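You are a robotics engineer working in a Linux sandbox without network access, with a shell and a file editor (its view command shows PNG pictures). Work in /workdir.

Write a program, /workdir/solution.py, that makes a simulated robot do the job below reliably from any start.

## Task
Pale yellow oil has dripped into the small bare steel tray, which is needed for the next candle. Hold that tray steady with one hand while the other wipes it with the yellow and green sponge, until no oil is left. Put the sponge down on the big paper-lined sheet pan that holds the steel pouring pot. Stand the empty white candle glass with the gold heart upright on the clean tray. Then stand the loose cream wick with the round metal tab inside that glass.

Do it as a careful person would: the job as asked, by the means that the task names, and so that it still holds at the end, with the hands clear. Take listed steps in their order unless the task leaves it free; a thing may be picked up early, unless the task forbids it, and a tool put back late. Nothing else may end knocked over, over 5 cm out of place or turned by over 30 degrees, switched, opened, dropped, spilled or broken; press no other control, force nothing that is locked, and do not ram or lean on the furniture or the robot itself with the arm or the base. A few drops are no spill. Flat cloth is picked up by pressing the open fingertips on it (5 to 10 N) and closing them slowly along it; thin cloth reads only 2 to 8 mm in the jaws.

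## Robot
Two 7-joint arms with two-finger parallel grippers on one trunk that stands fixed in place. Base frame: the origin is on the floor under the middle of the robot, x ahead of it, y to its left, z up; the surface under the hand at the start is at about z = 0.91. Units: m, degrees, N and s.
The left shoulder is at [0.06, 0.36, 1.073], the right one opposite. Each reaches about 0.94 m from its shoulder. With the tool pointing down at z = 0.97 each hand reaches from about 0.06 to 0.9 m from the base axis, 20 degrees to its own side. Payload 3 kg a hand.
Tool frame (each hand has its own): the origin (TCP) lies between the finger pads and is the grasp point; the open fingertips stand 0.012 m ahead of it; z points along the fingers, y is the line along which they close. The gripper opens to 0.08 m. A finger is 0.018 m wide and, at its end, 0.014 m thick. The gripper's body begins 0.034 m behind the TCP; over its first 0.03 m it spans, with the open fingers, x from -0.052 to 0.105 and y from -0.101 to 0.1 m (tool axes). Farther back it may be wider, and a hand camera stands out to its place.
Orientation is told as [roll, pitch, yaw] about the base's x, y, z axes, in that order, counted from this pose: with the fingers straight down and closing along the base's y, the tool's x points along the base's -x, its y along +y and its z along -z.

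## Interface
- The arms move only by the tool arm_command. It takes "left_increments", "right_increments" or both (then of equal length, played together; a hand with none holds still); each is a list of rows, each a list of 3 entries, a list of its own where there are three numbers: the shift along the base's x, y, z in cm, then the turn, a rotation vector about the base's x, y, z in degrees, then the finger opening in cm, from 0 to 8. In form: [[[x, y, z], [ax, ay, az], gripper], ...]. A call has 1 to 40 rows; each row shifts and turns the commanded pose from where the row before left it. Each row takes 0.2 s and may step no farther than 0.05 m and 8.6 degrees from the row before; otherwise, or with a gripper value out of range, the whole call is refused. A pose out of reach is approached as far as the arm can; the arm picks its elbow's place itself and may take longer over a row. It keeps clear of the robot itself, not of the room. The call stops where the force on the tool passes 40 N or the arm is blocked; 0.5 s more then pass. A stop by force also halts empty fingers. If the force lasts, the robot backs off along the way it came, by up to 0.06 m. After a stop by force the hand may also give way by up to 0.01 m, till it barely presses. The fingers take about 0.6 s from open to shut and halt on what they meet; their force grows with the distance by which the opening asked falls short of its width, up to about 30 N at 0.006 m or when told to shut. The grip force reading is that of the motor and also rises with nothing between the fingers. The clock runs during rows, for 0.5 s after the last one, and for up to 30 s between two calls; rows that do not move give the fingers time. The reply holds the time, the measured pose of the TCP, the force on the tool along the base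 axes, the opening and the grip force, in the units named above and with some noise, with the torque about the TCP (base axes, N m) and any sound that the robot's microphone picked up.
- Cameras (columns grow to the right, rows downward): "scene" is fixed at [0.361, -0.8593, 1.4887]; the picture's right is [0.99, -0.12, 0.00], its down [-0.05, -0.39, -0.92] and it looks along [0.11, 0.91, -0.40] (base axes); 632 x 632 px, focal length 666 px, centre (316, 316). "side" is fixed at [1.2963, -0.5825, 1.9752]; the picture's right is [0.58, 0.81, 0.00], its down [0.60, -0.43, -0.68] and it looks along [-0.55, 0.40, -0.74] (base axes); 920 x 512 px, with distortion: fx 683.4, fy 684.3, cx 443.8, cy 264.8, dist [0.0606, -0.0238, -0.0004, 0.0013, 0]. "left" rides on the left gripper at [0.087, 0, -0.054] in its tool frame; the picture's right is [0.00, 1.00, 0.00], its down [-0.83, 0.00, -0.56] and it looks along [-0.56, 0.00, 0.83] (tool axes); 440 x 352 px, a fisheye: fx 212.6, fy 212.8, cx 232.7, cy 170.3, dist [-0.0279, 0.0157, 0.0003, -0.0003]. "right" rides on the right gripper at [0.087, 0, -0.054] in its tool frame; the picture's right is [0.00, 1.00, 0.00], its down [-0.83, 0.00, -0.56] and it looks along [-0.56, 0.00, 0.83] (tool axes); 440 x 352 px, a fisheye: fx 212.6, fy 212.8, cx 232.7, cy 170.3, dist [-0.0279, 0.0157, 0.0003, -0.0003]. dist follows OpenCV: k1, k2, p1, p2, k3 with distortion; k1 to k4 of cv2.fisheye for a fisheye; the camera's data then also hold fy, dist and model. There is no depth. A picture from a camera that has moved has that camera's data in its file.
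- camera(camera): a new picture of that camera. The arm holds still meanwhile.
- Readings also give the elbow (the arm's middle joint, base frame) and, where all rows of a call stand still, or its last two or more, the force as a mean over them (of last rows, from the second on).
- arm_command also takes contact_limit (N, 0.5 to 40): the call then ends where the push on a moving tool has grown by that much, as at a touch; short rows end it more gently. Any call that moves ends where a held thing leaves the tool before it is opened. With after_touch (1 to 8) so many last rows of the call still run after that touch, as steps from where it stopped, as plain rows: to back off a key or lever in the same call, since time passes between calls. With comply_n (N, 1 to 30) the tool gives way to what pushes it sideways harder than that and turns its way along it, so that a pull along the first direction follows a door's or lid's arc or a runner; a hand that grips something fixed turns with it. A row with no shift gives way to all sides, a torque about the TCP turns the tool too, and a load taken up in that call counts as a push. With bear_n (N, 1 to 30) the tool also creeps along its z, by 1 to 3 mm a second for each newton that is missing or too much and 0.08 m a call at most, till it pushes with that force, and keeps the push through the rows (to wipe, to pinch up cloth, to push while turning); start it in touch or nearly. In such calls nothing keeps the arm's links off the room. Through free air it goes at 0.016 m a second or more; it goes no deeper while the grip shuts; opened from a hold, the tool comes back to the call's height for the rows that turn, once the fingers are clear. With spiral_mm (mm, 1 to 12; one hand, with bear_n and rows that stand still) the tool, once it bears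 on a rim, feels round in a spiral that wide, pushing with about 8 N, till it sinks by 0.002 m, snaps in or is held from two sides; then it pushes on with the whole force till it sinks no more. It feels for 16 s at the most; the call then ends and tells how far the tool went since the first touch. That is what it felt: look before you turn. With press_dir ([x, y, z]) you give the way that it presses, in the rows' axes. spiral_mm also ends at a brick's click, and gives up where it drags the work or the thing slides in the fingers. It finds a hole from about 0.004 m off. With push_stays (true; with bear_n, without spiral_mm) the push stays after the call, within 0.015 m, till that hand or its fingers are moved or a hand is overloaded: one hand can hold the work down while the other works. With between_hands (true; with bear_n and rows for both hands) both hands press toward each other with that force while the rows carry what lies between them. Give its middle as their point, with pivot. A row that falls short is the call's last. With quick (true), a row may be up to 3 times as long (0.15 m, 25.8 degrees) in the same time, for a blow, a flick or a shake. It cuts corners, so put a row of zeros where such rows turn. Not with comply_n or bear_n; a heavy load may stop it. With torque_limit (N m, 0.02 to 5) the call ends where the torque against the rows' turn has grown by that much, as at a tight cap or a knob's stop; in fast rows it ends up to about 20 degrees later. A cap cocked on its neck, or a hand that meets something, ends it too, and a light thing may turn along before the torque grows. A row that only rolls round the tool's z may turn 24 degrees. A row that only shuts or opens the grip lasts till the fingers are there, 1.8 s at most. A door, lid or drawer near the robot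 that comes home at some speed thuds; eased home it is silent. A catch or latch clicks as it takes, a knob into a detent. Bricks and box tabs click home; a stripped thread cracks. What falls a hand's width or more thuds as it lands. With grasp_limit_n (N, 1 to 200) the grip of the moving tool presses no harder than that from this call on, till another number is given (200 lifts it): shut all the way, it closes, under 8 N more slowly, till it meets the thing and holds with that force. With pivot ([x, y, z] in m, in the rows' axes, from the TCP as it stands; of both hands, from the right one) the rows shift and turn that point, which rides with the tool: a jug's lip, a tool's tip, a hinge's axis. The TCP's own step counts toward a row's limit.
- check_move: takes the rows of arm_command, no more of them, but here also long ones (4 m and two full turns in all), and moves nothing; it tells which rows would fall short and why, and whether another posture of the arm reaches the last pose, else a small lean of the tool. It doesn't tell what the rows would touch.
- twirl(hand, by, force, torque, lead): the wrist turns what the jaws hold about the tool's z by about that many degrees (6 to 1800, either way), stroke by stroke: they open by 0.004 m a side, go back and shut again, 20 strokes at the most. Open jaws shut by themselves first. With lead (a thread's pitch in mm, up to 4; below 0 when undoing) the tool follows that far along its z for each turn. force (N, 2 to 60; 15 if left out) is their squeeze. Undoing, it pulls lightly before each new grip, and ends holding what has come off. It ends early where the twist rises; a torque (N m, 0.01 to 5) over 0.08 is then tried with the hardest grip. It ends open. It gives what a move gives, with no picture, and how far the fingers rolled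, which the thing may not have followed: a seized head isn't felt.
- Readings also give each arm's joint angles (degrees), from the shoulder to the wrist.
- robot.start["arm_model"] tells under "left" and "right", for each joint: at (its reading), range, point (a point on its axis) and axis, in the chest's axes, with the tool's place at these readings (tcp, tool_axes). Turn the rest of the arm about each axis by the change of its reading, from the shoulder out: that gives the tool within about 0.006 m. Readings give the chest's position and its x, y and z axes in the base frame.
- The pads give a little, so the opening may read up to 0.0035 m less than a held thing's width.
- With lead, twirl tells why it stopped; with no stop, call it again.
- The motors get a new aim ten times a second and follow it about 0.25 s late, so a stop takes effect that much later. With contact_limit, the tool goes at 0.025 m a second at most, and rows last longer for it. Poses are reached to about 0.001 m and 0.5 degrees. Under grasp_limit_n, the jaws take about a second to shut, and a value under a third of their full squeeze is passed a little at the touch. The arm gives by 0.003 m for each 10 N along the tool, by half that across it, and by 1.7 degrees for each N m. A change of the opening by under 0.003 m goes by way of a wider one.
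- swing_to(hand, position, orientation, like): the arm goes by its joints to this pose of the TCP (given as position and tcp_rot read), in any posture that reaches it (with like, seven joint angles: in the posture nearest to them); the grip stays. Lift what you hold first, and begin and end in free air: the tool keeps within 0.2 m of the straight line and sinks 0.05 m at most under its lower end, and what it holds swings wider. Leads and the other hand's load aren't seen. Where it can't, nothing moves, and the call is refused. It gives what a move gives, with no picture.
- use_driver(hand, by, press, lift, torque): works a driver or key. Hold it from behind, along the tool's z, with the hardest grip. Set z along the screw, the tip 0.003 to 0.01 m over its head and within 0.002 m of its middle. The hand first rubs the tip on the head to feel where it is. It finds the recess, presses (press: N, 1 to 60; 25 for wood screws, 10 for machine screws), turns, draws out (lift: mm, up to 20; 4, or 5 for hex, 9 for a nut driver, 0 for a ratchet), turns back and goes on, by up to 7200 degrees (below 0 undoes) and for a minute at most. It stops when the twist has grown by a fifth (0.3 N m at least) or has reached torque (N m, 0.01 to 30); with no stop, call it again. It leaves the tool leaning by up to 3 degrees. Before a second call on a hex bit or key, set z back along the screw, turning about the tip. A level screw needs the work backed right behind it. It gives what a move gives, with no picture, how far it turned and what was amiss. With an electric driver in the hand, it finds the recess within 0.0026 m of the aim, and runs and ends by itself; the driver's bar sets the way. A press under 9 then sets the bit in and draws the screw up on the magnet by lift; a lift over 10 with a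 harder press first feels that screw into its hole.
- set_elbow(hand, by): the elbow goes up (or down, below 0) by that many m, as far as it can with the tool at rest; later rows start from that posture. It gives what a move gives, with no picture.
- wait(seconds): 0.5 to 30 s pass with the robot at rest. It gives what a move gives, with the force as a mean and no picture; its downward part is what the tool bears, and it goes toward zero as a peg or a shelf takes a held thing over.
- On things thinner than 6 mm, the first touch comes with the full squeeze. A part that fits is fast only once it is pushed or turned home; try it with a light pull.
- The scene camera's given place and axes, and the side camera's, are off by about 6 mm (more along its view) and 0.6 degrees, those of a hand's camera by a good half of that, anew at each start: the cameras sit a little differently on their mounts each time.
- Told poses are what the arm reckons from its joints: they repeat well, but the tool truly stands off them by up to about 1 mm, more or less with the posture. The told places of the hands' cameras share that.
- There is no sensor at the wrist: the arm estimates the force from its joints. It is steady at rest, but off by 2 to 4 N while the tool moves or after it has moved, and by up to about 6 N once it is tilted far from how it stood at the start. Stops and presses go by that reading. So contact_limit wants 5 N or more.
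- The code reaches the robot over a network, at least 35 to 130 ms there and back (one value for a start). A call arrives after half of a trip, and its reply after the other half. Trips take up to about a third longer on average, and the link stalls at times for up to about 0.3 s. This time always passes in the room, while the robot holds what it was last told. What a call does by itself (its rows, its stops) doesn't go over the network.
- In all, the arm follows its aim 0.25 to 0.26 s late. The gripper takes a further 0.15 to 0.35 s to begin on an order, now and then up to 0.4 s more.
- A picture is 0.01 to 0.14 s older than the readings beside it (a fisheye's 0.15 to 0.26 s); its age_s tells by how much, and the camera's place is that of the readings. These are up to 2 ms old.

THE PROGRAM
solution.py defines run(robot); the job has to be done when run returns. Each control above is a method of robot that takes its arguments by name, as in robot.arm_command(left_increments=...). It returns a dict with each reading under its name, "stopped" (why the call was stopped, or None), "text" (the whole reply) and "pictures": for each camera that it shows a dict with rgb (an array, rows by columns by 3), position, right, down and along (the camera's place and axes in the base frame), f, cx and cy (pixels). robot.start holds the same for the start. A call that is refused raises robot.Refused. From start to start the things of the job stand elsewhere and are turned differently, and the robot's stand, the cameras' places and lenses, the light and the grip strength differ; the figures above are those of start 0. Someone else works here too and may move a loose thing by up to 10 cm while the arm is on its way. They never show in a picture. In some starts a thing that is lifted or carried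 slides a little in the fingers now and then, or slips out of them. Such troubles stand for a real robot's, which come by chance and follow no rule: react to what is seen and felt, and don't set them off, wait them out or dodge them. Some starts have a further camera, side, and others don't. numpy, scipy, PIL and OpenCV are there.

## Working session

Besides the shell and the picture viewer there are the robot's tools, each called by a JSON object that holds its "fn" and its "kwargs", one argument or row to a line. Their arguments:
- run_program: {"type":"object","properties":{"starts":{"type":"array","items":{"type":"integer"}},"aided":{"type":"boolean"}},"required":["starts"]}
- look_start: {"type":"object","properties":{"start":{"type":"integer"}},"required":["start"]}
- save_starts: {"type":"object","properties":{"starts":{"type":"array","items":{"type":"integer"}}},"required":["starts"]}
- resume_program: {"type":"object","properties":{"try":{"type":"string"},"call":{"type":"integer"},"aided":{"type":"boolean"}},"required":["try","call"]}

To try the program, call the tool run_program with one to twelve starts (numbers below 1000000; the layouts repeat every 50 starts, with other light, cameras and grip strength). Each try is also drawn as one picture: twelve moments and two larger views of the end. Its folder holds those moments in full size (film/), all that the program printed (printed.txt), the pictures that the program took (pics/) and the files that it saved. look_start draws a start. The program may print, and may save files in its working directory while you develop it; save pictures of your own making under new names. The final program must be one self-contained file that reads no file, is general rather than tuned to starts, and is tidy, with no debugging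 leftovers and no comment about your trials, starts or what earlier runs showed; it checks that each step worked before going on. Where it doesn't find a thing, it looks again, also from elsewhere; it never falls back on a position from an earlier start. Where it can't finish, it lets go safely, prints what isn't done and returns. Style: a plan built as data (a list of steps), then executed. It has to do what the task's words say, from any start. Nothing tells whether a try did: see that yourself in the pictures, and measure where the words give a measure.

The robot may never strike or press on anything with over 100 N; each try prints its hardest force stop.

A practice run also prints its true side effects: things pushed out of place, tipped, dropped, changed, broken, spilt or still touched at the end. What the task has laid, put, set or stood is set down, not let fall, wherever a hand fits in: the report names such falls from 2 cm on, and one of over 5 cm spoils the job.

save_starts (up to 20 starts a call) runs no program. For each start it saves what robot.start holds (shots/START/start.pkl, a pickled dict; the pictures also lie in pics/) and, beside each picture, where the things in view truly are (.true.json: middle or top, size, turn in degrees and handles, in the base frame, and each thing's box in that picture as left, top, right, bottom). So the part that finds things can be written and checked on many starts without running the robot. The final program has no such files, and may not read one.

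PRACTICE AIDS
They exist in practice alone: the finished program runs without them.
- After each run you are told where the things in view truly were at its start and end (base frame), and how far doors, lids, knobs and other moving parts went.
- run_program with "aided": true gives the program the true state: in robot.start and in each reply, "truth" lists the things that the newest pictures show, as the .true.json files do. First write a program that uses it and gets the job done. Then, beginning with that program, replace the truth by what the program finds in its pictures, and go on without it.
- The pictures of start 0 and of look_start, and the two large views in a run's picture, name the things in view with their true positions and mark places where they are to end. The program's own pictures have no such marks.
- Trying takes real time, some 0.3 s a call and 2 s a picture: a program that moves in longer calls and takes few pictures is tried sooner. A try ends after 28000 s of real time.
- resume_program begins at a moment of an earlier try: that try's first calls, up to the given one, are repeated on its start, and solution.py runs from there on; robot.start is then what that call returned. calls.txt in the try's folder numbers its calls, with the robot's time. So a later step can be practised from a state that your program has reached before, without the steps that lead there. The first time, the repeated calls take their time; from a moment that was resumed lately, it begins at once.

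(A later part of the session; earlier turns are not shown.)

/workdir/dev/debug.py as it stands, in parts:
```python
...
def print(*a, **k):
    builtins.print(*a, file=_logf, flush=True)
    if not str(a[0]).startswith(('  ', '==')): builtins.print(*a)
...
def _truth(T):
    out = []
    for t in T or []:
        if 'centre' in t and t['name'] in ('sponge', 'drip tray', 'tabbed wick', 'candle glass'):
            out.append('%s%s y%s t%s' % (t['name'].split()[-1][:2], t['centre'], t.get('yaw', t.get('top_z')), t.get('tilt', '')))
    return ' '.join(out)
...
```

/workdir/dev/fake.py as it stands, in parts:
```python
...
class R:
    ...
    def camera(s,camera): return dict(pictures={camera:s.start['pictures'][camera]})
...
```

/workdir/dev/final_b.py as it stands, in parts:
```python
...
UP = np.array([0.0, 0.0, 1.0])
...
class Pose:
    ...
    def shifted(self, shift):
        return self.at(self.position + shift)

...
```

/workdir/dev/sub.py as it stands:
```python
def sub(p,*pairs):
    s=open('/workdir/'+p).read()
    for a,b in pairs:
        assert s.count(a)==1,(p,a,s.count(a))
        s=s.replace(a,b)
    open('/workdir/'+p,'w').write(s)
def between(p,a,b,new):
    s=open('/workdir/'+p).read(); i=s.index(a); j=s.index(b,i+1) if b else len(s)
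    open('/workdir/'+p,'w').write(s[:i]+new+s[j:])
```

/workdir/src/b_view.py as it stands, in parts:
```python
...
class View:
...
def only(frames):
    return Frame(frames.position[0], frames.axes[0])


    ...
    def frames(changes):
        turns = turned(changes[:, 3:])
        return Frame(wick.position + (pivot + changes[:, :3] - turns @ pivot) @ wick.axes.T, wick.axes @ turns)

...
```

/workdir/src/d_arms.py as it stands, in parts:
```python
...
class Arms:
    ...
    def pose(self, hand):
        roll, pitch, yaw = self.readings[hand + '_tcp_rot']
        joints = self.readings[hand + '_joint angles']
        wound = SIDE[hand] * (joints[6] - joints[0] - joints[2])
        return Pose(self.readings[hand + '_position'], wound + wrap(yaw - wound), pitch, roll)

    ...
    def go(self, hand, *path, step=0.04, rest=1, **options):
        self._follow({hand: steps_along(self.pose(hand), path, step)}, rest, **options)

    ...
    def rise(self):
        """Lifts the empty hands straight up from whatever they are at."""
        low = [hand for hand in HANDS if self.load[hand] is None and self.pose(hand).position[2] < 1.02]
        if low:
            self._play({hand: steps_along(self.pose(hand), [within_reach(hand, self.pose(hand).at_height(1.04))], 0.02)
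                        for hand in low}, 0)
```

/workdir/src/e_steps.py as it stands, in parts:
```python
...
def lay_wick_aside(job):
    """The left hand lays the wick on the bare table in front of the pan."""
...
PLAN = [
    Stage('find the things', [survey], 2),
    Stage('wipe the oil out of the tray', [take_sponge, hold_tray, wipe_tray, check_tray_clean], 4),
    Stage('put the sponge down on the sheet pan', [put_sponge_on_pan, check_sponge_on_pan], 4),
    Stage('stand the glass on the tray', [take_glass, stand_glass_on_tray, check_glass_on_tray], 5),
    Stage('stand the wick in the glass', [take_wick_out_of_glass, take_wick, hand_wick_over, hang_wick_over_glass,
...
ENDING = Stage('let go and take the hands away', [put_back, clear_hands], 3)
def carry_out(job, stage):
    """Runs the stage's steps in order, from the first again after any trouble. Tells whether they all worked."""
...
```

```bash
cd /workdir; cat src/e_steps.py
```

```text
# ---------------------------------------------------------------- what is known, and looking again

class Job:
    """The arms, and where each thing was last seen."""

    def __init__(self, robot):
        self.arms = Arms(robot)
        self.pan = self.tray = self.oil = self.sponge = self.glass = self.wick = None
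        self.pan_views = []
        self.wipe = None            # the Wipe that was chosen
        self.sponge_home = None     # where the sponge was first taken from
        self.glass_slide = 0.0      # how far the held glass has slid down in the fingers
        self.wick_pinch = None      # how far from its tab the wick was picked up
        self.held_wick = None       # the wick's frame as seen from the hand that has it

    def sponge_hand(self):
        return next((hand for hand in HANDS if self.arms.load[hand] == 'sponge'), None)

    def find_wick(self, views, area):
        rims = [rim_balls(self.pan, PAN_HALF - 0.011, TABLE_Z + 0.017, 0.02),
                rim_balls(self.tray, TRAY_HALF - 0.004, TABLE_Z + 0.008, 0.008)]
        return find_lying_wick(views, area, np.vstack(rims))


def lookouts(hand, near):
    """Poses to look from: over the place where the thing was last seen, then over the whole work area."""
    spots = [(0.44, 0.2 * SIDE[hand]), (0.66, 0.15 * SIDE[hand]), (0.66, -0.1 * SIDE[hand]), (0.44, -0.1 * SIDE[hand])]
    spots = spots if near is None else [near[:2]] + sorted(spots, key=lambda spot: length(near[:2] - spot))
    return [within_reach(hand, Pose([max(x - 0.02, 0.36), y, z], -turn * SIDE[hand], 5))
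            for z, turn in ((1.15, 10), (1.09, 50)) for x, y in spots]


def search(job, hand, what, find, near=None):
    """Looks from one place after another until find sees the thing."""
    for pose in lookouts(hand, near):
        job.arms.travel(hand, pose)
        found = find([job.arms.look(hand)], WORK_AREA)
        if found is not None:
            return found
    raise Trouble(f"the {what} can't be seen")


def close_in(job, hand, what, find, thing, grip, hover):
    """Hovers over the grip and looks again, until the thing lies where the hand expects it. Returns where."""
    if thing is None or what in job.arms.loose_at:
        thing = search(job, hand, what, find, job.arms.loose_at.get(what, job.pan))
        job.arms.loose_at.pop(what, None)
    for _ in range(5):
        expected = grip(thing)
        job.arms.travel(hand, within_reach(hand, expected.shifted(hover * UP)), height=1.04)
        thing = find([job.arms.look(hand)], around(expected.position, 0.2))
        if thing is None:
            thing = search(job, hand, what, find, expected.position)
        elif (length(grip(thing).position - expected.position) < 0.02
              and abs(wrap(grip(thing).angles[0] - expected.angles[0], 180)) < 15):
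            return thing
    raise Trouble(f"the {what} doesn't stay in one place")


# ---------------------------------------------------------------- the steps

def survey(job):
    arms = job.arms
    views = [arms.view(hand, arms.robot.start['pictures'][hand]) for hand in HANDS]
    job.pan, job.tray = find_pan(views), find_tray(views)
    if job.pan is None:
        job.pan = search(job, 'right', 'sheet pan', find_pan)
    if job.tray is None:
        job.tray = search(job, 'left', 'tray', find_tray)
    over_tray = Pose([max(job.tray[0] - 0.04, 0.36), job.tray[1] + 0.06, 1.16], -15)
    over_pan = Pose([job.pan[0] - 0.07, min(job.pan[1] - 0.04, job.tray[1] - 0.24), 1.13], 10)
    arms.travel('left', over_tray, within_reach('right', over_pan))
    close = [arms.look(hand) for hand in HANDS]
    job.pan_views = close[1:]
    job.glass = find_glass(close[1:], around(job.pan, 0.26))
    job.wick = job.find_wick(close[1:], around(job.pan, 0.26))
    job.sponge = find_sponge(close + views)
    tray = find_tray(close[:1], around(job.tray, 0.25))
    job.tray = job.tray if tray is None else tray
    job.oil = find_oil(close[:1] + views, job.tray)[0]
    if not len(job.oil):
        job.tray, job.oil = search(job, 'left', 'oil', find_oily_tray, job.tray)


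def find_oily_tray(views, area):
    tray = find_tray(views, area)
    oil = () if tray is None else find_oil(views, tray)[0]
    return (tray, oil) if len(oil) else None


def pick_up_sponge(job, hand, next_yaw=None):
    arms = job.arms
    if job.sponge_hand() == OTHER[hand]:
        lay_sponge(job, OTHER[hand], sponge_grip(OTHER[hand], job.sponge_home))
    if job.sponge_hand() == hand:
        return
    arms.opening[hand] = 0.08
    job.sponge = close_in(job, hand, 'sponge', find_sponge, job.sponge,
                          lambda sponge: sponge_grip(hand, sponge, next_yaw), 0.1)
    job.sponge_home = job.sponge if job.sponge_home is None else job.sponge_home
    yaw = arms.pose(hand).angles[0]
    grip = Pose(at_height(job.sponge, SPONGE_GRIP_Z), yaw + wrap(job.sponge[2] - yaw, 180), SPONGE_PITCH)
    arms.go(hand, grip.shifted(0.026 * UP), rest=0)
    if arms.feel(hand, grip, 7) and arms.pose(hand).position[2] > SPONGE_GRIP_Z + 0.006:
        raise Trouble('the fingers met something on their way round the sponge')
    arms.seize(hand, 'sponge', SPONGE_SQUEEZED)
    arms.go(hand, within_reach(hand, grip.shifted(0.05 * UP)), step=0.025, rest=0)


def lay_sponge(job, hand, rest):
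    arms = job.arms
    arms.travel(hand, within_reach(hand, rest.shifted(0.025 * UP)), height=1.04)
    arms.feel(hand, rest.at_height(SPONGE_GRIP_Z - 0.002), 5)
    job.sponge = np.r_[arms.pose(hand).position[:2], rest.angles[0]]
    arms.release(hand, 0.049, 0.057, 0.074)
    arms.go(hand, arms.pose(hand).backed(0.03), within_reach(hand, rest.shifted(0.1 * UP)), step=0.018)


def take_sponge(job):
    job.wipe = choose_wipe(job.tray, job.oil, job.sponge_hand())
    pick_up_sponge(job, job.wipe.hand, job.wipe.yaw)


def waiting_pose(job):
    """Where the sponge waits beside the tray, far enough off not to be mirrored in it."""
    hand = job.wipe.hand
    return Pose([np.clip(job.tray[0], 0.42, 0.48), job.tray[1] + 0.29 * SIDE[hand], 1.04], job.wipe.yaw, SPONGE_PITCH)


def inspect_tray(job):
    """The holding hand looks into the tray from two heights, and from other sides if glare hides the floor.

    Returns the oil, the share of the floor that could be judged, and whether the tray lay where it was expected.
    """
    arms, hand, hold = job.arms, OTHER[job.wipe.hand], job.wipe.hold
    inward = 0.05 * unit(at_height(job.tray, HOLD_Z) - hold.position)
    poses = [hold.shifted(0.17 * UP + inward), hold.shifted(0.09 * UP)]
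    views, known = [], job.tray
    for pose in sorted(poses, key=lambda pose: length(pose.position - arms.pose(hand).position)):
        arms.travel(hand, pose, waiting_pose(job), height=1.01)
        views.append(arms.look(hand))
    tray = find_tray(views, around(known, 0.26))
    last = find_tray(views[-1:], around(known, 0.26))
    if tray is None or last is None or length(last[:2] - tray[:2]) > 0.012:
        tray = search(job, hand, 'tray', find_tray, known) if last is None else last
        views = [arms.look(hand)]
    job.tray = np.r_[tray[:2], known[2] + wrap(tray[2] - known[2], 180)]
    oil, judged = find_oil(views, job.tray)
    over = at_height(job.tray, 1.09)
    yaws = easy_yaw(hand, over) + np.array([-125, -45, 45, 125])
    for yaw in sorted(yaws, key=lambda yaw: -abs(wrap(yaw - hold.angles[0]))):
        if judged < 0.85 and not len(oil):
            arms.travel(hand, Pose(over, yaw), waiting_pose(job), height=1.04)
            views.append(arms.look(hand))
            oil, judged = find_oil(views, job.tray)
    return oil, judged, length(job.tray[:2] - known[:2]) < 0.02 and abs(job.tray[2] - known[2]) < 10


def hold_tray(job):
    arms, hand = job.arms, OTHER[job.wipe.hand]
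    arms.opening[hand] = HOLD_OPENING
    for _ in range(3):
        oil, _, in_place = inspect_tray(job)
        job.oil = oil if len(oil) else job.oil
        job.wipe = choose_wipe(job.tray, job.oil, job.wipe.hand)
        if job.wipe.hand == hand:
            raise Trouble('as the tray lies now, the hands have to change parts')
        if in_place:
            break
    hold = job.wipe.hold
    arms.travel(hand, hold.shifted(0.018 * UP), waiting_pose(job), height=0.98)
    if job.wipe.crowded:
        arms.lower_elbow(hand, 0.07)
    if not arms.feel(hand, hold.shifted(-0.007 * UP), 5) or arms.pose(hand).position[2] > HOLD_Z + 0.006:
        raise Trouble("the fingers didn't come down on the tray's floor")
    arms.go(hand, rest=6, bear_n=12, push_stays=True, press_dir=[0, 0, -1])


def wipe_tray(job):
    arms, wipe = job.arms, job.wipe
    poses = [Pose(point, wipe.yaw, SPONGE_PITCH)
             for point in placed(job.tray, raised(wipe_strokes(wipe), SPONGE_GRIP_Z))]
    outward = 0.04 * unit(at_height(poses[0].position - wipe.hold.position, 0))
    job.sponge = np.r_[poses[0].position[:2], wipe.yaw]
    arms.go(wipe.hand, poses[0].shifted(outward + 0.05 * UP), poses[0].shifted(0.02 * UP), step=0.03, rest=0)
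    arms.feel(wipe.hand, poses[0].shifted(-0.003 * UP), 5)
    bear = dict(bear_n=6, press_dir=[0, 0, -1])
    arms.go(wipe.hand, rest=5, **bear)
    for part in (poses[1:5], poses[5:10], poses[10:14], poses[14:]):       # a stroke ends early at the other arm
        z = max(arms.pose(wipe.hand).position[2], SPONGE_GRIP_Z - 0.002)
        arms.go(wipe.hand, *(pose.at_height(z) for pose in part), step=0.014, rest=0, slack=0.06, **bear)
    arms.go(wipe.hand, poses[-1].shifted(0.03 * UP), poses[-1].shifted(outward + 0.06 * UP), step=0.03, rest=0)


def check_tray_clean(job):
    oil, judged, _ = inspect_tray(job)
    if len(oil):
        job.oil = oil
        raise Trouble('oil is still to be seen in the tray')
    if judged < 0.7:
        raise Trouble("glare hides too much of the tray's floor")


def put_sponge_on_pan(job):
    arms = job.arms
    posts = [] if job.glass is None else [glass_post(job.glass)]
    for hand in (job.sponge_hand() or 'right', 'right'):
        rest = sponge_rest(hand, job.pan_views, job.pan, job.wick, posts)
        if rest is not None:
            break
    else:
        arms.travel('right', lookouts('right', job.pan - [0.08, 0.08, 0])[0], height=1.04)
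        job.pan_views = [arms.look('right')]
        raise Trouble('no bare paper is to be seen for the sponge')
    pick_up_sponge(job, hand, rest.angles[0])
    job.sponge = np.r_[rest.position[:2], rest.angles[0]]
    arms.travel(hand, within_reach(hand, rest.shifted(0.12 * UP)), height=1.04)
    view = arms.look(hand)
    under = placed(job.sponge, filled(SPONGE_HALF - 0.004, FLOOR_Z, 0.003))[None]
    if (view.read(view.paper, under) < -0.5).mean() > 0.02:
        job.pan_views = job.pan_views + [view, view]
        raise Trouble('something lies where the sponge was to go')
    lay_sponge(job, hand, rest)


def check_sponge_on_pan(job):
    hand = min(HANDS, key=lambda hand: length(job.arms.pose(hand).position[:2] - job.sponge[:2]))
    sponge = find_sponge([job.arms.look(hand)], around(job.sponge, 0.2))
    job.sponge = search(job, 'right', 'sponge', find_sponge, job.sponge) if sponge is None else sponge
    if not lies_within(placed(job.sponge, outline(SPONGE_HALF, 0)), job.pan, PAPER_HALF + 0.012):
        raise Trouble("the sponge doesn't lie on the pan's paper")


def lies_within(points, flat, half):
    offsets = np.atleast_2d(points)[:, :2] - flat[:2]
    return all((np.abs(offsets @ heading(flat[2] + 90 * k)[:2]) <= half[k]).all() for k in (0, 1))


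def lift_glass(job):
    """The right hand pinches the glass's wall and lifts it. Returns how far it slid down in the fingers."""
    arms = job.arms
    arms.opening['right'] = 0.034
    job.glass = close_in(job, 'right', 'glass', find_glass, job.glass, glass_grip, 0.098)
    grip = glass_grip(job.glass)
    arms.go('right', grip.shifted(0.044 * UP), rest=0)
    if arms.feel('right', grip) and arms.pose('right').position[2] > GLASS_GRIP_Z + 0.008:
        raise Trouble("the fingers met something on their way round the glass's wall")
    arms.seize('right', 'glass')
    seated = glass_hang(arms.look('right'), job.glass, arms.pose('right').position[2])
    arms.go('right', grip.shifted(0.045 * UP), step=0.015)
    return glass_hang(arms.look('right'), job.glass, arms.pose('right').position[2]) - seated


def set_glass_down(job, place):
    arms = job.arms
    if not arms.feel('right', place.shifted(-0.008 * UP)):
        raise Trouble("the glass didn't meet anything to stand on")
    arms.release('right', 0.009, 0.034)
    arms.go('right', place.shifted(0.05 * UP), place.shifted(0.118 * UP), step=0.02)


def take_glass(job):
    """A glass that has slid far is set down and gripped anew."""
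    if job.arms.load['right'] == 'glass':
        return
    for grips_left in (2, 1, 0):
        job.glass_slide = np.clip(lift_glass(job), 0, 0.025)
        if job.glass_slide < 0.009 or not grips_left:
            return
        print('the glass has slid in the fingers and is gripped anew')
        set_glass_down(job, glass_grip(job.glass))


def watch_tray(job):
    """The left hand looks at the tray from beside it. Tells whether the tray lay where it was expected."""
    arms, known = job.arms, job.tray
    for aside, yaw in ((0, -80), (-0.08, -62), (0.14, -104)):
        pose = Pose([max(known[0] - 0.02 + aside, 0.3), known[1] + 0.32, 1.16], yaw, -12)
        arms.go('left', *arms.route('left', pose))
        tray = find_tray([arms.look('left')], around(known, 0.28))
        if tray is not None:
            if length(tray[:2] - known[:2]) < 0.015 and abs(wrap(tray[2] - known[2], 180)) < 8:
                return True
            job.tray = tray
            return False
    raise Trouble("the tray can't be seen")


def stand_glass_on_tray(job):
    """The glass is drawn back from its neighbours, clears the pan's rim with room to slide, and goes on low."""
    arms = job.arms
    start, low = arms.pose('right'), GLASS_GRIP_Z + job.glass_slide + 0.04
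    if start.position[0] > job.pan[0] - 0.1:
        drawn = start.shifted([-0.09, 0, 0]).at_height(low + 0.02)
        place = glass_grip(job.tray).at_height(low + 0.02)
        past_rim = Pose((drawn.position + place.position) / 2, *(drawn.angles + place.angles) / 2)
        arms.go('right', start.at_height(low + 0.02), drawn, past_rim, place.at_height(low), step=0.02, rest=0)
    for _ in range(3):
        place = glass_grip(job.tray)
        arms.go('right', place.at_height(low), step=0.02)
        if watch_tray(job):
            break
    job.glass = job.tray[:2]
    set_glass_down(job, place)


def check_glass_on_tray(job):
    glass = find_glass([job.arms.look('right')], around(job.glass, 0.15))
    job.glass = search(job, 'right', 'glass', find_glass, job.glass) if glass is None else glass
    watch_tray(job)
    if not lies_within(job.glass, job.tray, TRAY_FLOOR_HALF - GLASS_RADIUS + 0.008):
        raise Trouble("the glass doesn't stand on the tray's floor")


def look_into_glass(job):
    """The left hand looks from two sides, above a standing wick's tip. Returns the wick's frame, or None."""
    arms = job.arms
    for _ in range(2):
        over = Pose(at_height(job.glass, 1.125), bearing(at_height(job.glass, 0) - SHOULDER['left']))
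        views = []
        for aside in (-0.045, 0.045):
            arms.travel('left', over.shifted(over.axes @ [-0.015, aside, 0]), height=1.11)
            views.append(arms.look('left'))
        glass = find_glass(views, around(job.glass, 0.15))
        if glass is None:
            raise Trouble("the glass can't be seen on the tray")
        job.glass, moved = glass, length(glass - job.glass)
        if moved < 0.025:
            break
    return find_wick_in_glass(views, job.glass)


def pinch_tip(job, wick):
    """The left hand takes the wick by its tip, and tries a little to either side if it closes on nothing."""
    arms = job.arms
    for miss in (0, 0.011, -0.011):
        grip = tip_grip(wick).shifted(miss * wick.axes[:, 1])
        arms.go('left', grip.backed(0.04), grip, step=0.016)
        if arms.closes_on('left', 'wick'):
            job.held_wick = relative(wick, tip_grip(wick))
            return
    arms.go('left', grip.backed(0.05), step=0.016)
    raise Trouble("the left hand didn't get hold of the wick's tip")


def take_wick_out_of_glass(job):
    """A wick that has got loose may lean in the glass. The left hand then lifts it out."""
    arms = job.arms
    wick = look_into_glass(job) if 'wick' in arms.loose_at else None
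    if wick is not None:
        arms.opening['left'] = 0.04
        arms.travel('left', tip_grip(wick).backed(0.06), height=1.12)
        pinch_tip(job, wick)
        del arms.loose_at['wick']
        arms.go('left', arms.pose('left').shifted(0.125 * UP), step=0.018, rest=0)


def reach_round_wick(job, along, opening):
    """Lowers the right hand's fingers round the lying wick at this place. Tells whether they had room."""
    arms = job.arms
    arms.opening['right'] = opening
    job.wick = close_in(job, 'right', 'wick', job.find_wick, job.wick, lambda wick: wick_grip(wick, along), 0.11)
    grip = wick_grip(job.wick, along)
    if gap_to_posts(arm_balls('right', grip, opening), [glass_post(job.glass)]) < 0:
        return False
    arms.go('right', grip.shifted(0.036 * UP), step=0.03, rest=0)
    arms.feel('right', grip.shifted(-0.008 * UP), 5)
    return arms.pose('right').position[2] < WICK_GRIP_Z + 0.005


def take_wick(job):
    arms = job.arms
    if 'wick' in arms.load.values():
        return
    job.wick_pinch = next((along for along, opening in WICK_PINCHES if reach_round_wick(job, along, opening)), None)
    if job.wick_pinch is None:
        raise Trouble('there is no room for the fingers round the wick')
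    grip = wick_grip(job.wick, job.wick_pinch)
    clearance = 0.22 * (wick_point(job.wick, job.wick_pinch)[2] - FLOOR_Z)      # the tips mustn't rub on the paper
    arms.go('right', grip.at_height(arms.pose('right').position[2] + clearance), step=0.004, rest=0)
    arms.seize('right', 'wick')
    job.held_wick = relative(job.wick, grip)
    arms.go('right', within_reach('right', grip.shifted(0.05 * UP)), step=0.017, rest=0)


def hand_wick_over(job):
    """The left hand looks at the offered wick from two sides, then takes it by the tip."""
    arms = job.arms
    if arms.load['left'] == 'wick':
        return
    offer = offering_pose(job.held_wick)
    ready = tip_grip(carried(job.held_wick, offer)).backed(0.05)
    aside = 0.05 * ready.axes[:, 1]
    arms.opening['left'] = 0.04
    arms.travel('right', offer, ready.backed(0.05).shifted(0.03 * UP), height=1.04, step=0.03)
    views = []
    for pose in (ready.shifted(aside), ready.shifted(-aside)):
        arms.go('left', pose, step=0.035)
        views.append(arms.look('left'))
    wick = carried(job.held_wick, arms.pose('right'))
    pinch_tip(job, refit_wick(views, wick, job.wick_pinch, [5, 2, 10])
              or refit_wick(views, wick, job.wick_pinch, [18, 3, 15]) or wick)
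    arms.release('right', 0.03)
    arms.go('right', arms.pose('right').backed(0.05), step=0.017, rest=0)
    arms.opening['right'] = 0.08


def sees_held_wick(job, view, turn):
    """Tells whether the view shows the wick in the left hand, turned by about so much at most, and notes how."""
    hand = job.arms.pose('left')
    wick = refit_wick([view], carried(job.held_wick, hand), WICK_TIP_GRIP, turn)
    job.held_wick = job.held_wick if wick is None else relative(wick, hand)
    return wick is not None


def hang_wick(job, height, *turns):
    """Hangs the wick upright with its tab at this height over the glass's middle, as the left camera sees both.

    Tells whether the wick was seen in the fingers, turned by no more than about one of the turns.
    """
    arms = job.arms
    for _ in range(4):
        arms.go('left', standing_pose(job.held_wick, at_height(job.glass, height)), step=0.018)
        view = arms.look('left')
        if not any(sees_held_wick(job, view, turn) for turn in turns):
            return False
        glass = find_glass([view], around(job.glass, 0.14))
        if glass is None:
            raise Trouble("the glass can't be seen under the wick")
        job.glass, moved = glass, length(glass - job.glass)
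        if moved < 0.012 and lean_of(carried(job.held_wick, arms.pose('left'))) < 3:
            break
    return True


def lay_wick_aside(job):
    """The left hand lays the wick on the bare table in front of the pan."""
    arms = job.arms
    place = Pose([job.pan[0] - 0.3, job.glass[1] - 0.22, TABLE_Z + 0.065], -95, -50)
    arms.travel('left', place.shifted(0.095 * UP), height=1.16, step=0.025)
    arms.feel('left', place, 5)
    arms.release('left', 0.008, 0.04)
    arms.loose_at['wick'] = arms.pose('left').position
    arms.go('left', arms.pose('left').backed(0.04), place.shifted(0.15 * UP), step=0.018)


def hang_wick_over_glass(job):
    """The left camera can't judge a twist or a lean toward itself well, so the right one looks from the side."""
    arms, height = job.arms, FLOOR_Z + GLASS_HEIGHT + 0.025
    ready = standing_pose(job.held_wick, at_height(job.glass, height) - [0, 0.08, 0])
    aside = Pose(at_height(job.glass, 1.1) - [0, 0.27, 0], 85, -50)
    arms.travel('left', ready, aside, height=ready.position[2], step=0.025)
    if not hang_wick(job, height, [3, 2, 3], [15, 12, 10]):
        lay_wick_aside(job)
        raise Trouble("the wick didn't hang from the fingers as it should, and was laid down to be taken anew")
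    arms.go('right', aside.at(at_height(job.glass, 1.07) - [0, 0.12, 0]))
    sees_held_wick(job, arms.look('right'), [4, 0.3, 12])
    arms.go('right', aside, rest=0)


def stand_wick_in_glass(job):
    arms, floor = job.arms, FLOOR_Z + GLASS_FOOT + 0.001
    if not hang_wick(job, floor + 0.018, [0.5, 1, 1]):
        raise Trouble("the wick isn't seen where it should hang in the glass")
    tilted = Frame(job.held_wick.position, job.held_wick.axes @ turned(WICK_SET_BACK))
    pose = standing_pose(tilted, at_height(job.glass, floor))
    arms.go('left', pose.shifted(0.009 * UP))
    if not arms.feel_lightly('left', pose.shifted(-0.016 * UP)):
        raise Trouble("the wick's tab didn't meet the glass's floor")
    arms.release('left', *np.arange(0.0055, 0.058, 0.0037))      # the wick leans on a finger until it stands
    arms.loose_at['wick'] = arms.pose('left').position
    arms.go('left', arms.pose('left').backed(0.05), step=0.015, rest=0)


def check_wick_in_glass(job):
    wick = look_into_glass(job)
    if wick is None or lean_of(wick) > 5:
        raise Trouble("the wick isn't seen standing in the glass")


def put_back(job):
    """What is still held is lowered where it was taken from until it touches, and let go."""
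    arms = job.arms
    if arms.load['left'] == 'wick':
        lay_wick_aside(job)
    for hand in HANDS:
        if arms.load[hand] is not None:
            place = arms.taken_at[hand]
            arms.travel(hand, within_reach(hand, place.shifted(0.03 * UP)), height=1.04, step=0.02)
            arms.feel(hand, place.at_height(TABLE_Z + 0.012), 5)
            arms.release(hand, arms.width(hand) + 0.006, min(arms.width(hand) + 0.03, 0.08))
            arms.go(hand, within_reach(hand, arms.pose(hand).backed(0.06)), step=0.018)


def clear_hands(job):
    job.arms.travel('left', PARK['left'], height=1.13)


# ---------------------------------------------------------------- the plan

Stage = namedtuple('Stage', 'aim steps tries')

PLAN = [
    Stage('find the things', [survey], 2),
    Stage('wipe the oil out of the tray', [take_sponge, hold_tray, wipe_tray, check_tray_clean], 4),
    Stage('put the sponge down on the sheet pan', [put_sponge_on_pan, check_sponge_on_pan], 4),
    Stage('stand the glass on the tray', [take_glass, stand_glass_on_tray, check_glass_on_tray], 5),
    Stage('stand the wick in the glass', [take_wick_out_of_glass, take_wick, hand_wick_over, hang_wick_over_glass,
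                                          stand_wick_in_glass, check_wick_in_glass], 6),
]
ENDING = Stage('let go and take the hands away', [put_back, clear_hands], 3)


def carry_out(job, stage):
    """Runs the stage's steps in order, from the first again after any trouble. Tells whether they all worked."""
    for _ in range(stage.tries):
        try:
            for step in stage.steps:
                step(job)
            return True
        except (Trouble, job.arms.robot.Refused) as trouble:
            print(f'{stage.aim}: {trouble}')
            job.arms.rise()
    return False


def run(robot):
    job = Job(robot)
    undone = list(PLAN)
    while undone and carry_out(job, undone[0]):
        undone.pop(0)
    if not carry_out(job, ENDING):
        undone.append(ENDING)
    print('Not done: ' + '; '.join(stage.aim for stage in undone) if undone else 'Done.')
```

```bash
cd /workdir; cat src/d_arms.py; sed -n 590,625p solution.py
```

```text
# ---------------------------------------------------------------- moving and looking

SAFE_Z = 1.08
PARK = {hand: Pose([0.38, 0.50 * SIDE[hand], 1.22], -45 * SIDE[hand]) for hand in HANDS}
SPONGE_BALLS = np.array([[x * 0.95 - 0.003, y, 0.01 + x * 0.31, 0.022]
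                         for x in (-0.032, 0, 0.032) for y in (-0.015, 0.015)])


class Trouble(Exception):
    """A step didn't work. The message tells what was seen or felt."""


def rows_between(start, goal, step):
    yaw, pitch, roll = np.abs(goal.angles - start.angles)
    return max(length(goal.position - start.position) / step, math.hypot(yaw + roll, pitch) / 8.4)


def steps_along(start, path, step):
    """The poses, one for each row, that lead from the start through the path."""
    poses = [start]
    for goal in path:
        last = poses[-1]
        shift, turn = goal.position - last.position, goal.angles - last.angles
        count = math.ceil(rows_between(last, goal, step) - 0.02)
        poses += [Pose(last.position + shift * k / count, *(last.angles + turn * k / count))
                  for k in range(1, count + 1)]
    return poses


class Arms:
    """Both arms, moved through poses in the base frame."""

    def __init__(self, robot):
        self.robot, self.readings = robot, robot.start
        self.white = {hand: white_of(robot.start['pictures'][hand]) for hand in HANDS}
        self.opening = {hand: 0.08 for hand in HANDS}
        self.load = {hand: None for hand in HANDS}
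        self.taken_at = {}      # for each hand: the pose in which it took its load
        self.loose_at = {}      # for each thing that has come loose: where the hand was

    def pose(self, hand):
        roll, pitch, yaw = self.readings[hand + '_tcp_rot']
        joints = self.readings[hand + '_joint angles']
        wound = SIDE[hand] * (joints[6] - joints[0] - joints[2])
        return Pose(self.readings[hand + '_position'], wound + wrap(yaw - wound), pitch, roll)

    def width(self, hand):
        return self.readings[hand + '_grip_width']

    def holds(self, hand, thing):
        """Whether the jaws read as they do with this thing between them."""
        width = self.width(hand)
        if thing == 'sponge':
            return self.readings[hand + '_finger_force'] > 2.5 and width < 0.06
        return (0.003 if thing == 'glass' else 0.0002) < width < 0.009

    def view(self, hand, picture):
        """The picture without the robot's own parts, unless the wick is held in front of them."""
        if 'wick' in self.load.values():
            return View(picture, self.white[hand])
        own = finger_balls(self.width(hand))
        own = np.vstack([own, SPONGE_BALLS]) if self.load[hand] == 'sponge' else own
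        other = arm_balls(OTHER[hand], self.pose(OTHER[hand]), self.width(OTHER[hand]))
        return View(picture, self.white[hand], np.vstack([balls_on(self.pose(hand), own), other]))

    def look(self, hand):
        return self.view(hand, self.robot.camera(camera=hand)['pictures'][hand])

    def _send(self, tracks, **options):
        """Plays one list of poses for each hand, all of one length. Returns why it stopped, or None."""
        rows = {hand + '_increments': [
            [(100 * (b.position - a.position)).tolist(),
             Rotation.from_matrix(b.axes @ a.axes.T).as_rotvec(degrees=True).tolist(), 100 * self.opening[hand]]
            for a, b in zip(track, track[1:])] for hand, track in tracks.items()}
        for first in range(0, max(len(part) for part in rows.values()), 40):
            self.readings = self.robot.arm_command(**{key: part[first:first + 40] for key, part in rows.items()},
                                                   **options)
            for hand in tracks:
                thing = self.load[hand]
                if thing and not self.holds(hand, thing):
                    self.load[hand], self.loose_at[thing] = None, self.pose(hand).position
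                    raise Trouble(f'the {thing} has left the {hand} hand')
            if self.readings['stopped']:
                return self.readings['stopped']
        return None

    def _play(self, tracks, rest, **options):
        """Plays the tracks, then so many rows at rest. It goes on where a load has only shifted in the jaws."""
        count = max(len(track) for track in tracks.values()) + rest
        tracks = {hand: track + track[-1:] * (count - len(track)) for hand, track in tracks.items()}
        for _ in range(12):
            stopped = self._send(tracks, **options)
            if 'left the tool' not in (stopped or ''):
                break
            away = np.sum([[rows_between(self.pose(hand), pose, 0.04) for pose in track]
                           for hand, track in tracks.items()], 0)
            row = away.argmin()
            if away[row:].max() < 0.25:
                return None
            tracks = {hand: [self.pose(hand)] + track[row:] for hand, track in tracks.items()}
        return stopped

    def _follow(self, tracks, rest, slack=0.02, **options):
        stopped = self._play(tracks, rest, **options)
        if stopped:
            raise Trouble(f'a move was stopped: {stopped}')
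        for hand, track in tracks.items():
            if length(self.pose(hand).position - track[-1].position) > slack:
                raise Trouble(f'the {hand} hand fell short of its goal')

    def go(self, hand, *path, step=0.04, rest=1, **options):
        self._follow({hand: steps_along(self.pose(hand), path, step)}, rest, **options)

    def feel(self, hand, goal, force=6, step=0.004):
        """Goes slowly toward the goal, and tells whether it touched something on the way."""
        return bool(self._play({hand: steps_along(self.pose(hand), [goal], step)}, 0, contact_limit=force))

    def feel_lightly(self, hand, goal):
        """The same for a frail load. So small a force may be noise, so it has to come twice at one height."""
        last = math.inf
        for force in (2.5, 2.5, 3, 3, 3.5, 4, 5):
            if not self.feel(hand, goal, force, 0.001):
                break
            stop = self.pose(hand)
            if abs(stop.position[2] - last) < 0.0008:
                return True
            last = stop.position[2]
            self.go(hand, stop.shifted(0.007 * UP), stop.shifted(0.004 * UP), step=0.004, rest=0)
        return False

    def set_opening(self, hand, opening, rest=1, **options):
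        """A stop halts the jaws on their way, so the order is then given again."""
        self.opening[hand] = opening
        for _ in range(3):
            if not self._send({hand: [self.pose(hand)] * (rest + 1)}, **options):
                break

    def lower_elbow(self, hand, by):
        self.readings = self.robot.set_elbow(hand=hand, by=-by)

    def closes_on(self, hand, thing, opening=0.0):
        """Closes the jaws and tells whether they have the thing. If not, they open again."""
        before = self.opening[hand]
        self.set_opening(hand, opening, 2, grasp_limit_n=WICK_SQUEEZE if thing == 'wick' else 200)
        if not self.holds(hand, thing):
            self.set_opening(hand, before, 2)
            return False
        self.load[hand], self.taken_at[hand] = thing, self.pose(hand)
        return True

    def seize(self, hand, thing, opening=0.0):
        if not self.closes_on(hand, thing, opening):
            raise Trouble(f"the {hand} hand didn't close on the {thing}")

    def release(self, hand, *openings):
        self.load[hand] = None
        for opening in openings:
            self.set_opening(hand, opening)

    def route(self, hand, goal, height=SAFE_Z):
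        """A path to the goal that does its long way and its turning above the things on the table."""
        start = self.pose(hand)
        if length(goal.position[:2] - start.position[:2]) < 0.03 and length(goal.angles - start.angles) < 20:
            return [goal]
        lifted = [pose.at_height(height) for pose in (start, goal) if pose.position[2] < height - 0.005]
        return [within_reach(hand, pose) for pose in lifted] + [goal]

    def travel(self, hand, goal, other_goal=None, height=SAFE_Z, step=0.04):
        """Takes the hand to the goal. The other one goes to its own goal, or out of the way, and starts first."""
        other = OTHER[hand]
        own = steps_along(self.pose(hand), self.route(hand, goal, height), step)
        first = steps_along(self.pose(other), self.route(other, other_goal or PARK[other], height), 0.04)
        balls = [[arm_balls(h, pose, self.opening[h]) for pose in track] for h, track in ((hand, own), (other, first))]

        def gap(row, other_row):
            return gap_between(balls[0][np.clip(row, 0, len(own) - 1)], balls[1][min(other_row, len(first) - 1)])

        wanted = min(0.05, gap(0, 0), gap(len(own), len(first))) - 0.005
        delay = next((delay for delay in range(0, len(first), 2)
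                      if all(gap(row - delay, row) > wanted for row in range(len(own) + delay))), len(first))
        self._follow({hand: own[:1] * delay + own, other: first}, 1)

    def rise(self):
        """Lifts the empty hands straight up from whatever they are at."""
        low = [hand for hand in HANDS if self.load[hand] is None and self.pose(hand).position[2] < 1.02]
        if low:
            self._play({hand: steps_along(self.pose(hand), [within_reach(hand, self.pose(hand).at_height(1.04))], 0.02)
                        for hand in low}, 0)
    fit, wick = max(found, key=lambda entry: entry[0])
    return wick if fit > 0.35 else None


def refit_wick(views, wick, along, turn):
    """The frame of a wick that is pinched at along, as the pictures show it, or None if they don't.

    It may have turned about its own axes by about turn. A shift is put down to the camera's mount, unless the wick
    has clearly slid through the jaws.
    """
    pivot, spread = wick_shape(along), np.r_[0.004, 0.004, 0.004, turn]

    def frames(changes):
        turns = turned(changes[:, 3:])
        return Frame(wick.position + (pivot + changes[:, :3] - turns @ pivot) @ wick.axes.T, wick.axes @ turns)

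    def score(changes):
        fit = np.mean([wick_fit(view, frames(changes)) for view in views], 0)
        return fit - 0.008 * ((changes / spread) ** 2).sum(1)

    change, fit = maximise(score, np.zeros(6), spread, rounds=9, count=1000)
    change[:3] *= [0, 0, abs(change[2]) > 0.009]
    return only(frames(change[None])) if fit > 0.285 + 0.005 * turn[0] else None       # a wide search fits more by chance


def free_paper(views, pan, step):
    """A raster over the pan, and for each cell how far it is from anything that isn't bare paper."""
    cells = grid(around(pan, length(PAN_HALF)), step)
    offsets = cells - pan[:2]
    inside = ((np.abs(offsets @ heading(pan[2])[:2]) < PAPER_HALF[0])
              & (np.abs(offsets @ heading(pan[2] + 90)[:2]) < PAPER_HALF[1]))
    _, labels = cv2.connectedComponents(np.uint8(~inside | (seen(views, 'paper', raised(cells, FLOOR_Z)) < 0.1)))
    bare = (labels == 0) | (np.bincount(labels.ravel())[labels] < 3)        # specks are the picture's grain
    return cells, cv2.distanceTransform(np.uint8(bare), cv2.DIST_L2, 5) * step
```

```bash
cd /workdir; cat dev/mkresume.py; echo ------; cat dev/x_aside.py; echo -----; cat dev/debug.py; ls runs | tail -12; cat build.sh
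```

```text
"""mkresume.py RUN LOOK BODYFILE : builds solution.py that starts from the state at that look; prints the call number."""
from lib import *
import subprocess
run,k,body=sys.argv[1],int(sys.argv[2]),sys.argv[3]
l=looks(run)[k]
def lit(x):
    if x is None: return 'None'
    if isinstance(x,tuple): return 'Frame(%s, %s)'%(lit(x[0]),lit(x[1]))
    return 'np.array(%r)'%np.asarray(x).tolist()
src='''
def resumed(robot):
    robot.start['pictures'] = {h: robot.camera(camera=h)['pictures'][h] for h in HANDS}
    job = Job(robot)
    job.arms.white = {%s}
    job.arms.load, job.arms.opening = %r, %r
%s
    return job
'''%(', '.join('%r: %s'%(h,lit(w)) for h,w in l['white'].items()),l['load'],l['opening'],'\n'.join('    job.%s = %s'%(n,lit(x)) for n,x in l['job'].items()))
open('/tmp/extra.py','w').write(src+open(body).read()+'\n_run0 = lambda robot: body(resumed(robot))\n')
subprocess.run(['/workdir/build.sh','/tmp/extra.py'])
t=l['readings']['time_s']
print([c for c in open(f'/workdir/runs/{run}/calls.txt').read().split('\n') if f' {t:.1f} s' in c], l['step'])
------
def body(job):
    print(carry_out(job, PLAN[-1]))
    print('T', _truth(job.arms.readings.get('truth')))
-----


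# ---- development logging
import pickle, traceback, builtins
_logf = open('log.txt', 'w')
def print(*a, **k):
    builtins.print(*a, file=_logf, flush=True)
    if not str(a[0]).startswith(('  ', '==')): builtins.print(*a)
LOG = dict(step='', looks=[], job=None, n=0)
def _r(v, k=3): return np.round(np.asarray(v, float), k).tolist()
def _truth(T):
    out = []
    for t in T or []:
        if 'centre' in t and t['name'] in ('sponge', 'drip tray', 'tabbed wick', 'candle glass'):
            out.append('%s%s y%s t%s' % (t['name'].split()[-1][:2], t['centre'], t.get('yaw', t.get('top_z')), t.get('tilt', '')))
    return ' '.join(out)
_play0 = Arms._play
def _play(self, tracks, rest, **o):
    try:
        return _play0(self, tracks, rest, **o)
    finally:
        L = self.readings
        for h, tr in tracks.items():
            if len(tr) > 1 or len(tracks) == 1:
                print('   %6.1f %s n%d' % (L['time_s'], h[0], len(tr) - 1), L[h + '_position'], _r(self.pose(h).angles, 0), 'e%.1f' % (1000 * length(self.pose(h).position - tr[-1].position)),
                      'F', L[h + '_wrist_force'], 'w', L[h + '_grip_width'], L[h + '_finger_force'], 'q', [int(q) for q in L[h + '_joint angles']], list(o)[:1] or '', (L['stopped'] or '').replace('the force on the tool changed by as much as was asked','touch').replace("; the commanded pose now lies on the row's line",''),
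                      [l for l in L['text'].split('\n') if 'sound' in l] or '')
Arms._play = _play
_view0 = Arms.view
def _view(self, hand, picture):
    v = _view0(self, hand, picture); v.n = len(LOG['looks'])
    p = {k: x for k, x in picture.items() if k != 'rgb'}; p['png'] = cv2.imencode('.png', picture['rgb'])[1]
    j = LOG['job']
    LOG['looks'].append(dict(hand=hand, pic=p, step=LOG['step'], load=dict(self.load), white=self.white, opening=dict(self.opening),
        readings={k: x for k, x in self.readings.items() if k not in ('pictures', 'arm_model')},
        job={k: (tuple(x) if isinstance(x, Frame) else x) for k, x in vars(j).items() if k in ('pan', 'tray', 'sponge', 'glass', 'wick', 'held_wick')}))
    return v
Arms.view = _view
def _show(x):
    if isinstance(x, Frame) and LOG['step'][:4] in ('hand', 'hang', 'stan'): return 'z%s' % _r(x.axes[:, 2], 3)
    if isinstance(x, Frame): return 'tab%s z%s x%s mid%s' % (_r(x.position, 4), _r(x.axes[:, 2], 2), _r(x.axes[:, 0], 2), _r(x.position + x.axes @ [0.004, 0, 0.0755], 4))
    if isinstance(x, tuple): return ' '.join(str(_show(y)) for y in x)
    if isinstance(x, np.ndarray): return _r(x, 4) if x.ndim == 1 else '%d pts %s' % (len(x), _r(x.mean(0)) if len(x) else '')
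    return x if x is None else round(x, 3)
def _logged(name, fitter):
    f = globals()[name]
    def g(views, *a, **k):
        out = f(views, *a, **k); globals()[name].__dict__.update(f.__dict__)
        fit = getattr(globals().get(fitter), 'fit', '')
        print('  >', name, [v.n for v in views], _show(out), 'fit', _r(fit, 2) if not isinstance(fit, str) else '', (' T' + str([(t['centre'], t['tilt']) for t in LOG['looks'][-1]['readings'].get('truth') or [] if t['name'] == 'tabbed wick'])) if name == 'refit_wick' else '')
        return out
    globals()[name] = g
for _n, _f in (('find_sponge', 'find_pattern'), ('find_tray', 'find_pattern'), ('find_pan', 'find_pattern'), ('find_oil', ''), ('find_glass', 'find_glass'), ('find_lying_wick', 'find_lying_wick'), ('refit_wick', 'refit_wick'), ('find_wick_in_glass', 'find_wick_in_glass')):
    _logged(_n, _f)
def _step(f):
    def g(job):
        LOG['step'] = f.__name__; print('== %s t=%.1f' % (f.__name__, job.arms.readings['time_s']), _truth(job.arms.readings.get('truth'))); return f(job)
    return g
PLAN = [s._replace(steps=[_step(f) for f in s.steps]) for s in PLAN]
ENDING = ENDING._replace(steps=[_step(f) for f in ENDING.steps])
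_init0 = Job.__init__
def _init(self, robot): _init0(self, robot); LOG['job'] = self
Job.__init__ = _init
_run0 = run
def run(robot):
    try: _run0(robot)
    except Exception: print(traceback.format_exc())
    finally:
        print('END t', LOG['job'].arms.readings['time_s']); pickle.dump(LOG['looks'], open('looks.pkl', 'wb'))
_hang1 = glass_hang
def glass_hang(*a):
    d = _hang1(*a); print('  > glass_hang', round(d, 3)); return d
_open0 = Arms.set_opening
def _open(self, hand, opening, rest=1, **o):
    t = self.readings['time_s']; _open0(self, hand, opening, rest, **o); L = self.readings
    if opening < 0.001: print('   %6.1f %s shut in %.1f s' % (L['time_s'], hand[0], L['time_s'] - t), L[hand + '_position'], 'w', L[hand + '_grip_width'], L[hand + '_finger_force'])
Arms.set_opening = _open
070_start329
070_start335
071_start324
072_start324
073_start228
073_start311
073_start320
073_start324
073_start402
073_start416
073_start430
073_start433
#!/bin/bash
cd /workdir
if [ "$1" = final ]; then cat src/[a-e]_*.py | grep -vE '^\s+(re)?fi(nd|t)_[a-z_]+\.(fit|stain) = ' > solution.py; else cat src/[a-e]_*.py dev/debug.py $1 > solution.py; fi
python -c "import solution" && wc -l solution.py
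```

```bash
cd /workdir/dev; python - <<'E'
from sub import sub
sub('/workdir/src/b_view.py',("""    return only(frames(change[None])) if fit > 0.285 + 0.005 * turn[0] else None       # a wide search fits more by chance
""","""    chance = 0.285 + 0.005 * turn[0]        # a wide search fits more by chance
    return only(frames(change[None])) if fit > chance else None
"""))
sub('/workdir/src/e_steps.py',("arms.go('left', pose.shifted(0.009 * UP))","arms.go('left', pose.shifted(0.012 * UP))"))
E
cd /workdir; grep -n "chance" src/b_view.py; grep -n "0.012 \* UP" src/e_steps.py; grep -n "refit_wick\|== " runs/073_start402/log.txt | cut -c1-160 | tail -22
```

```text
346:    return only(frames(change[None])) if fit > 0.285 + 0.005 * turn[0] else None       # a wide search fits more by chance
1:== survey t=0.0 
11:== take_sponge t=3.1 
18:== hold_tray t=14.3 
30:== wipe_tray t=24.9 
39:== check_tray_clean t=42.4 
47:== put_sponge_on_pan t=46.2 
54:== check_sponge_on_pan t=59.7 
56:== take_glass t=59.7 
65:== stand_glass_on_tray t=69.5 
72:== check_glass_on_tray t=85.4 
76:== take_wick_out_of_glass t=86.8 
77:== take_wick t=86.8 
86:== hand_wick_over t=98.9 
91:  > refit_wick [18, 19] z[0.132, 0.773, 0.621] fit [0.41, -0.04, -1.7, -1.77, 0.31, -1.24, -2.15]  T[]
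95:== hang_wick_over_glass t=114.5 
99:  > refit_wick [20] z[0.002, -0.04, 0.999] fit [0.47, 0.38, -2.62, -4.31, 1.63, -1.9, -0.12]  T[]
102:  > refit_wick [21] z[-0.002, -0.035, 0.999] fit [0.44, 0.52, 3.6, -2.25, -0.28, 0.02, 5.38]  T[]
104:== stand_wick_in_glass t=123.4 
106:  > refit_wick [22] z[-0.0, -0.007, 1.0] fit [0.48, 0.37, 1.4, -1.67, 0.05, -0.4, 0.04]  T[]
119:== check_wick_in_glass t=161.5 
126:== put_back t=165.9 
127:== clear_hands t=165.9 Traceback (most recent call last):
  File "<stdin>", line 2, in <module>
  File "/workdir/dev/sub.py", line 2, in sub
    s=open('/workdir/'+p).read()
      ~~~~^^^^^^^^^^^^^^^
FileNotFoundError: [Errno 2] No such file or directory: '/workdir//workdir/src/b_view.py'
```

```bash
cd /workdir/dev; python - <<'E'
from sub import sub
sub('src/b_view.py',("""    return only(frames(change[None])) if fit > 0.285 + 0.005 * turn[0] else None       # a wide search fits more by chance
""","""    chance = 0.285 + 0.005 * turn[0]        # a wide search fits more by chance
    return only(frames(change[None])) if fit > chance else None
"""))
sub('src/e_steps.py',("arms.go('left', pose.shifted(0.009 * UP))","arms.go('left', pose.shifted(0.012 * UP))"))
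E
cd /workdir; grep -n "chance" src/b_view.py; grep -n "0.012 \* UP" src/e_steps.py
cat > dev/x_aside.py <<'E'
def body(job):
    lay_wick_aside(job)
    print('T', _truth(job.arms.robot.camera(camera='scene').get('truth')))
    job.arms.rise()
    print(carry_out(job, PLAN[-1]))
    carry_out(job, ENDING)
E
cd dev; python mkresume.py 073_start402 20 x_aside.py
```

```text
346:    chance = 0.285 + 0.005 * turn[0]        # a wide search fits more by chance
347:    return only(frames(change[None])) if fit > chance else None
469:    arms.go('left', pose.shifted(0.012 * UP))
1583 solution.py
['74 119.7 s arm_command'] hang_wick_over_glass
```

{"fn": "resume_program", "kwargs": {
  "try": "073_start402",
  "call": 74,
  "aided": true
}}

```text
start 402: the program ran to its end; ended at 226 s after 65 calls; force stops 0; side effects: none; picture: runs/074_start402/film.png
truly, at the start (base frame, m): sponge middle [0.364, -0.146, 0.926]; drip tray middle [0.42, 0.08, 0.915], turned -90.0 degrees; front sheet pan top [0.735, -0.124, 0.912], turned -91.0 degrees; candle glass middle [0.716, -0.059, 0.956], turned -91.0 degrees; drip tray top [0.423, 0.08, 0.912], turned -90.0 degrees; tabbed wick middle [0.749, -0.127, 0.918], turned -91.0 degrees; candle glass middle [0.718, 0.043, 0.956], turned -91.0 degrees; curled label strip middle [0.632, -0.019, 0.927], turned -91.0 degrees; kitchen scale tare button middle [0.594, 0.415, 0.929], slid to -0.0 (shut 0.0, open 0.002)
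truly, at the end (base frame, m): sponge middle [0.65, -0.191, 0.929]; drip tray middle [0.42, 0.08, 0.915], turned -90.0 degrees; front sheet pan top [0.735, -0.124, 0.912], turned -91.0 degrees; candle glass middle [0.421, 0.079, 0.957], turned -67.0 degrees; drip tray top [0.423, 0.08, 0.912], turned -90.0 degrees; tabbed wick middle [0.426, 0.078, 1.005], turned 61.0 degrees; kitchen scale tare button middle [0.594, 0.415, 0.929], slid to -0.0 (shut 0.0, open 0.002); thermometer key middle [0.6, 0.612, 0.924], slid to -0.0 (shut 0.0, open 0.002); probe thermometer middle [0.6, 0.71, 0.917], turned -90.0 degrees; fig candle middle [0.63, -0.66, 0.954], turned -90.0 degrees; tool drawer middle [0.487, -0.53, 0.829], slid to 0.0 (shut 0.0, open 0.3); kitchen scale middle [0.68, 0.47, 0.919], turned -90.0 degrees
truly, parts that move: kitchen scale tare button slides from 0 (shut) to 2 (open) mm: -0 at the start, -0 to -0 on the way, -0 at the end; thermometer key slides from 0 (shut) to 2 (open) mm: -0 at the start, -0 to -0 on the way, -0 at the end; tool drawer slides from 0 (shut) to 300 (open) mm: 0 at the start, 0 to 0 on the way, 0 at the end
T sp[0.65, -0.191, 0.929] y0.945 t tr[0.42, 0.08, 0.915] y-90.0 t0 gl[0.421, 0.079, 0.957] y-67.0 t0 wi[0.427, -0.187, 0.921] y-8.0 t86 gl[0.718, 0.043, 0.956] y-91.0 t0
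True
END t 226.0
```

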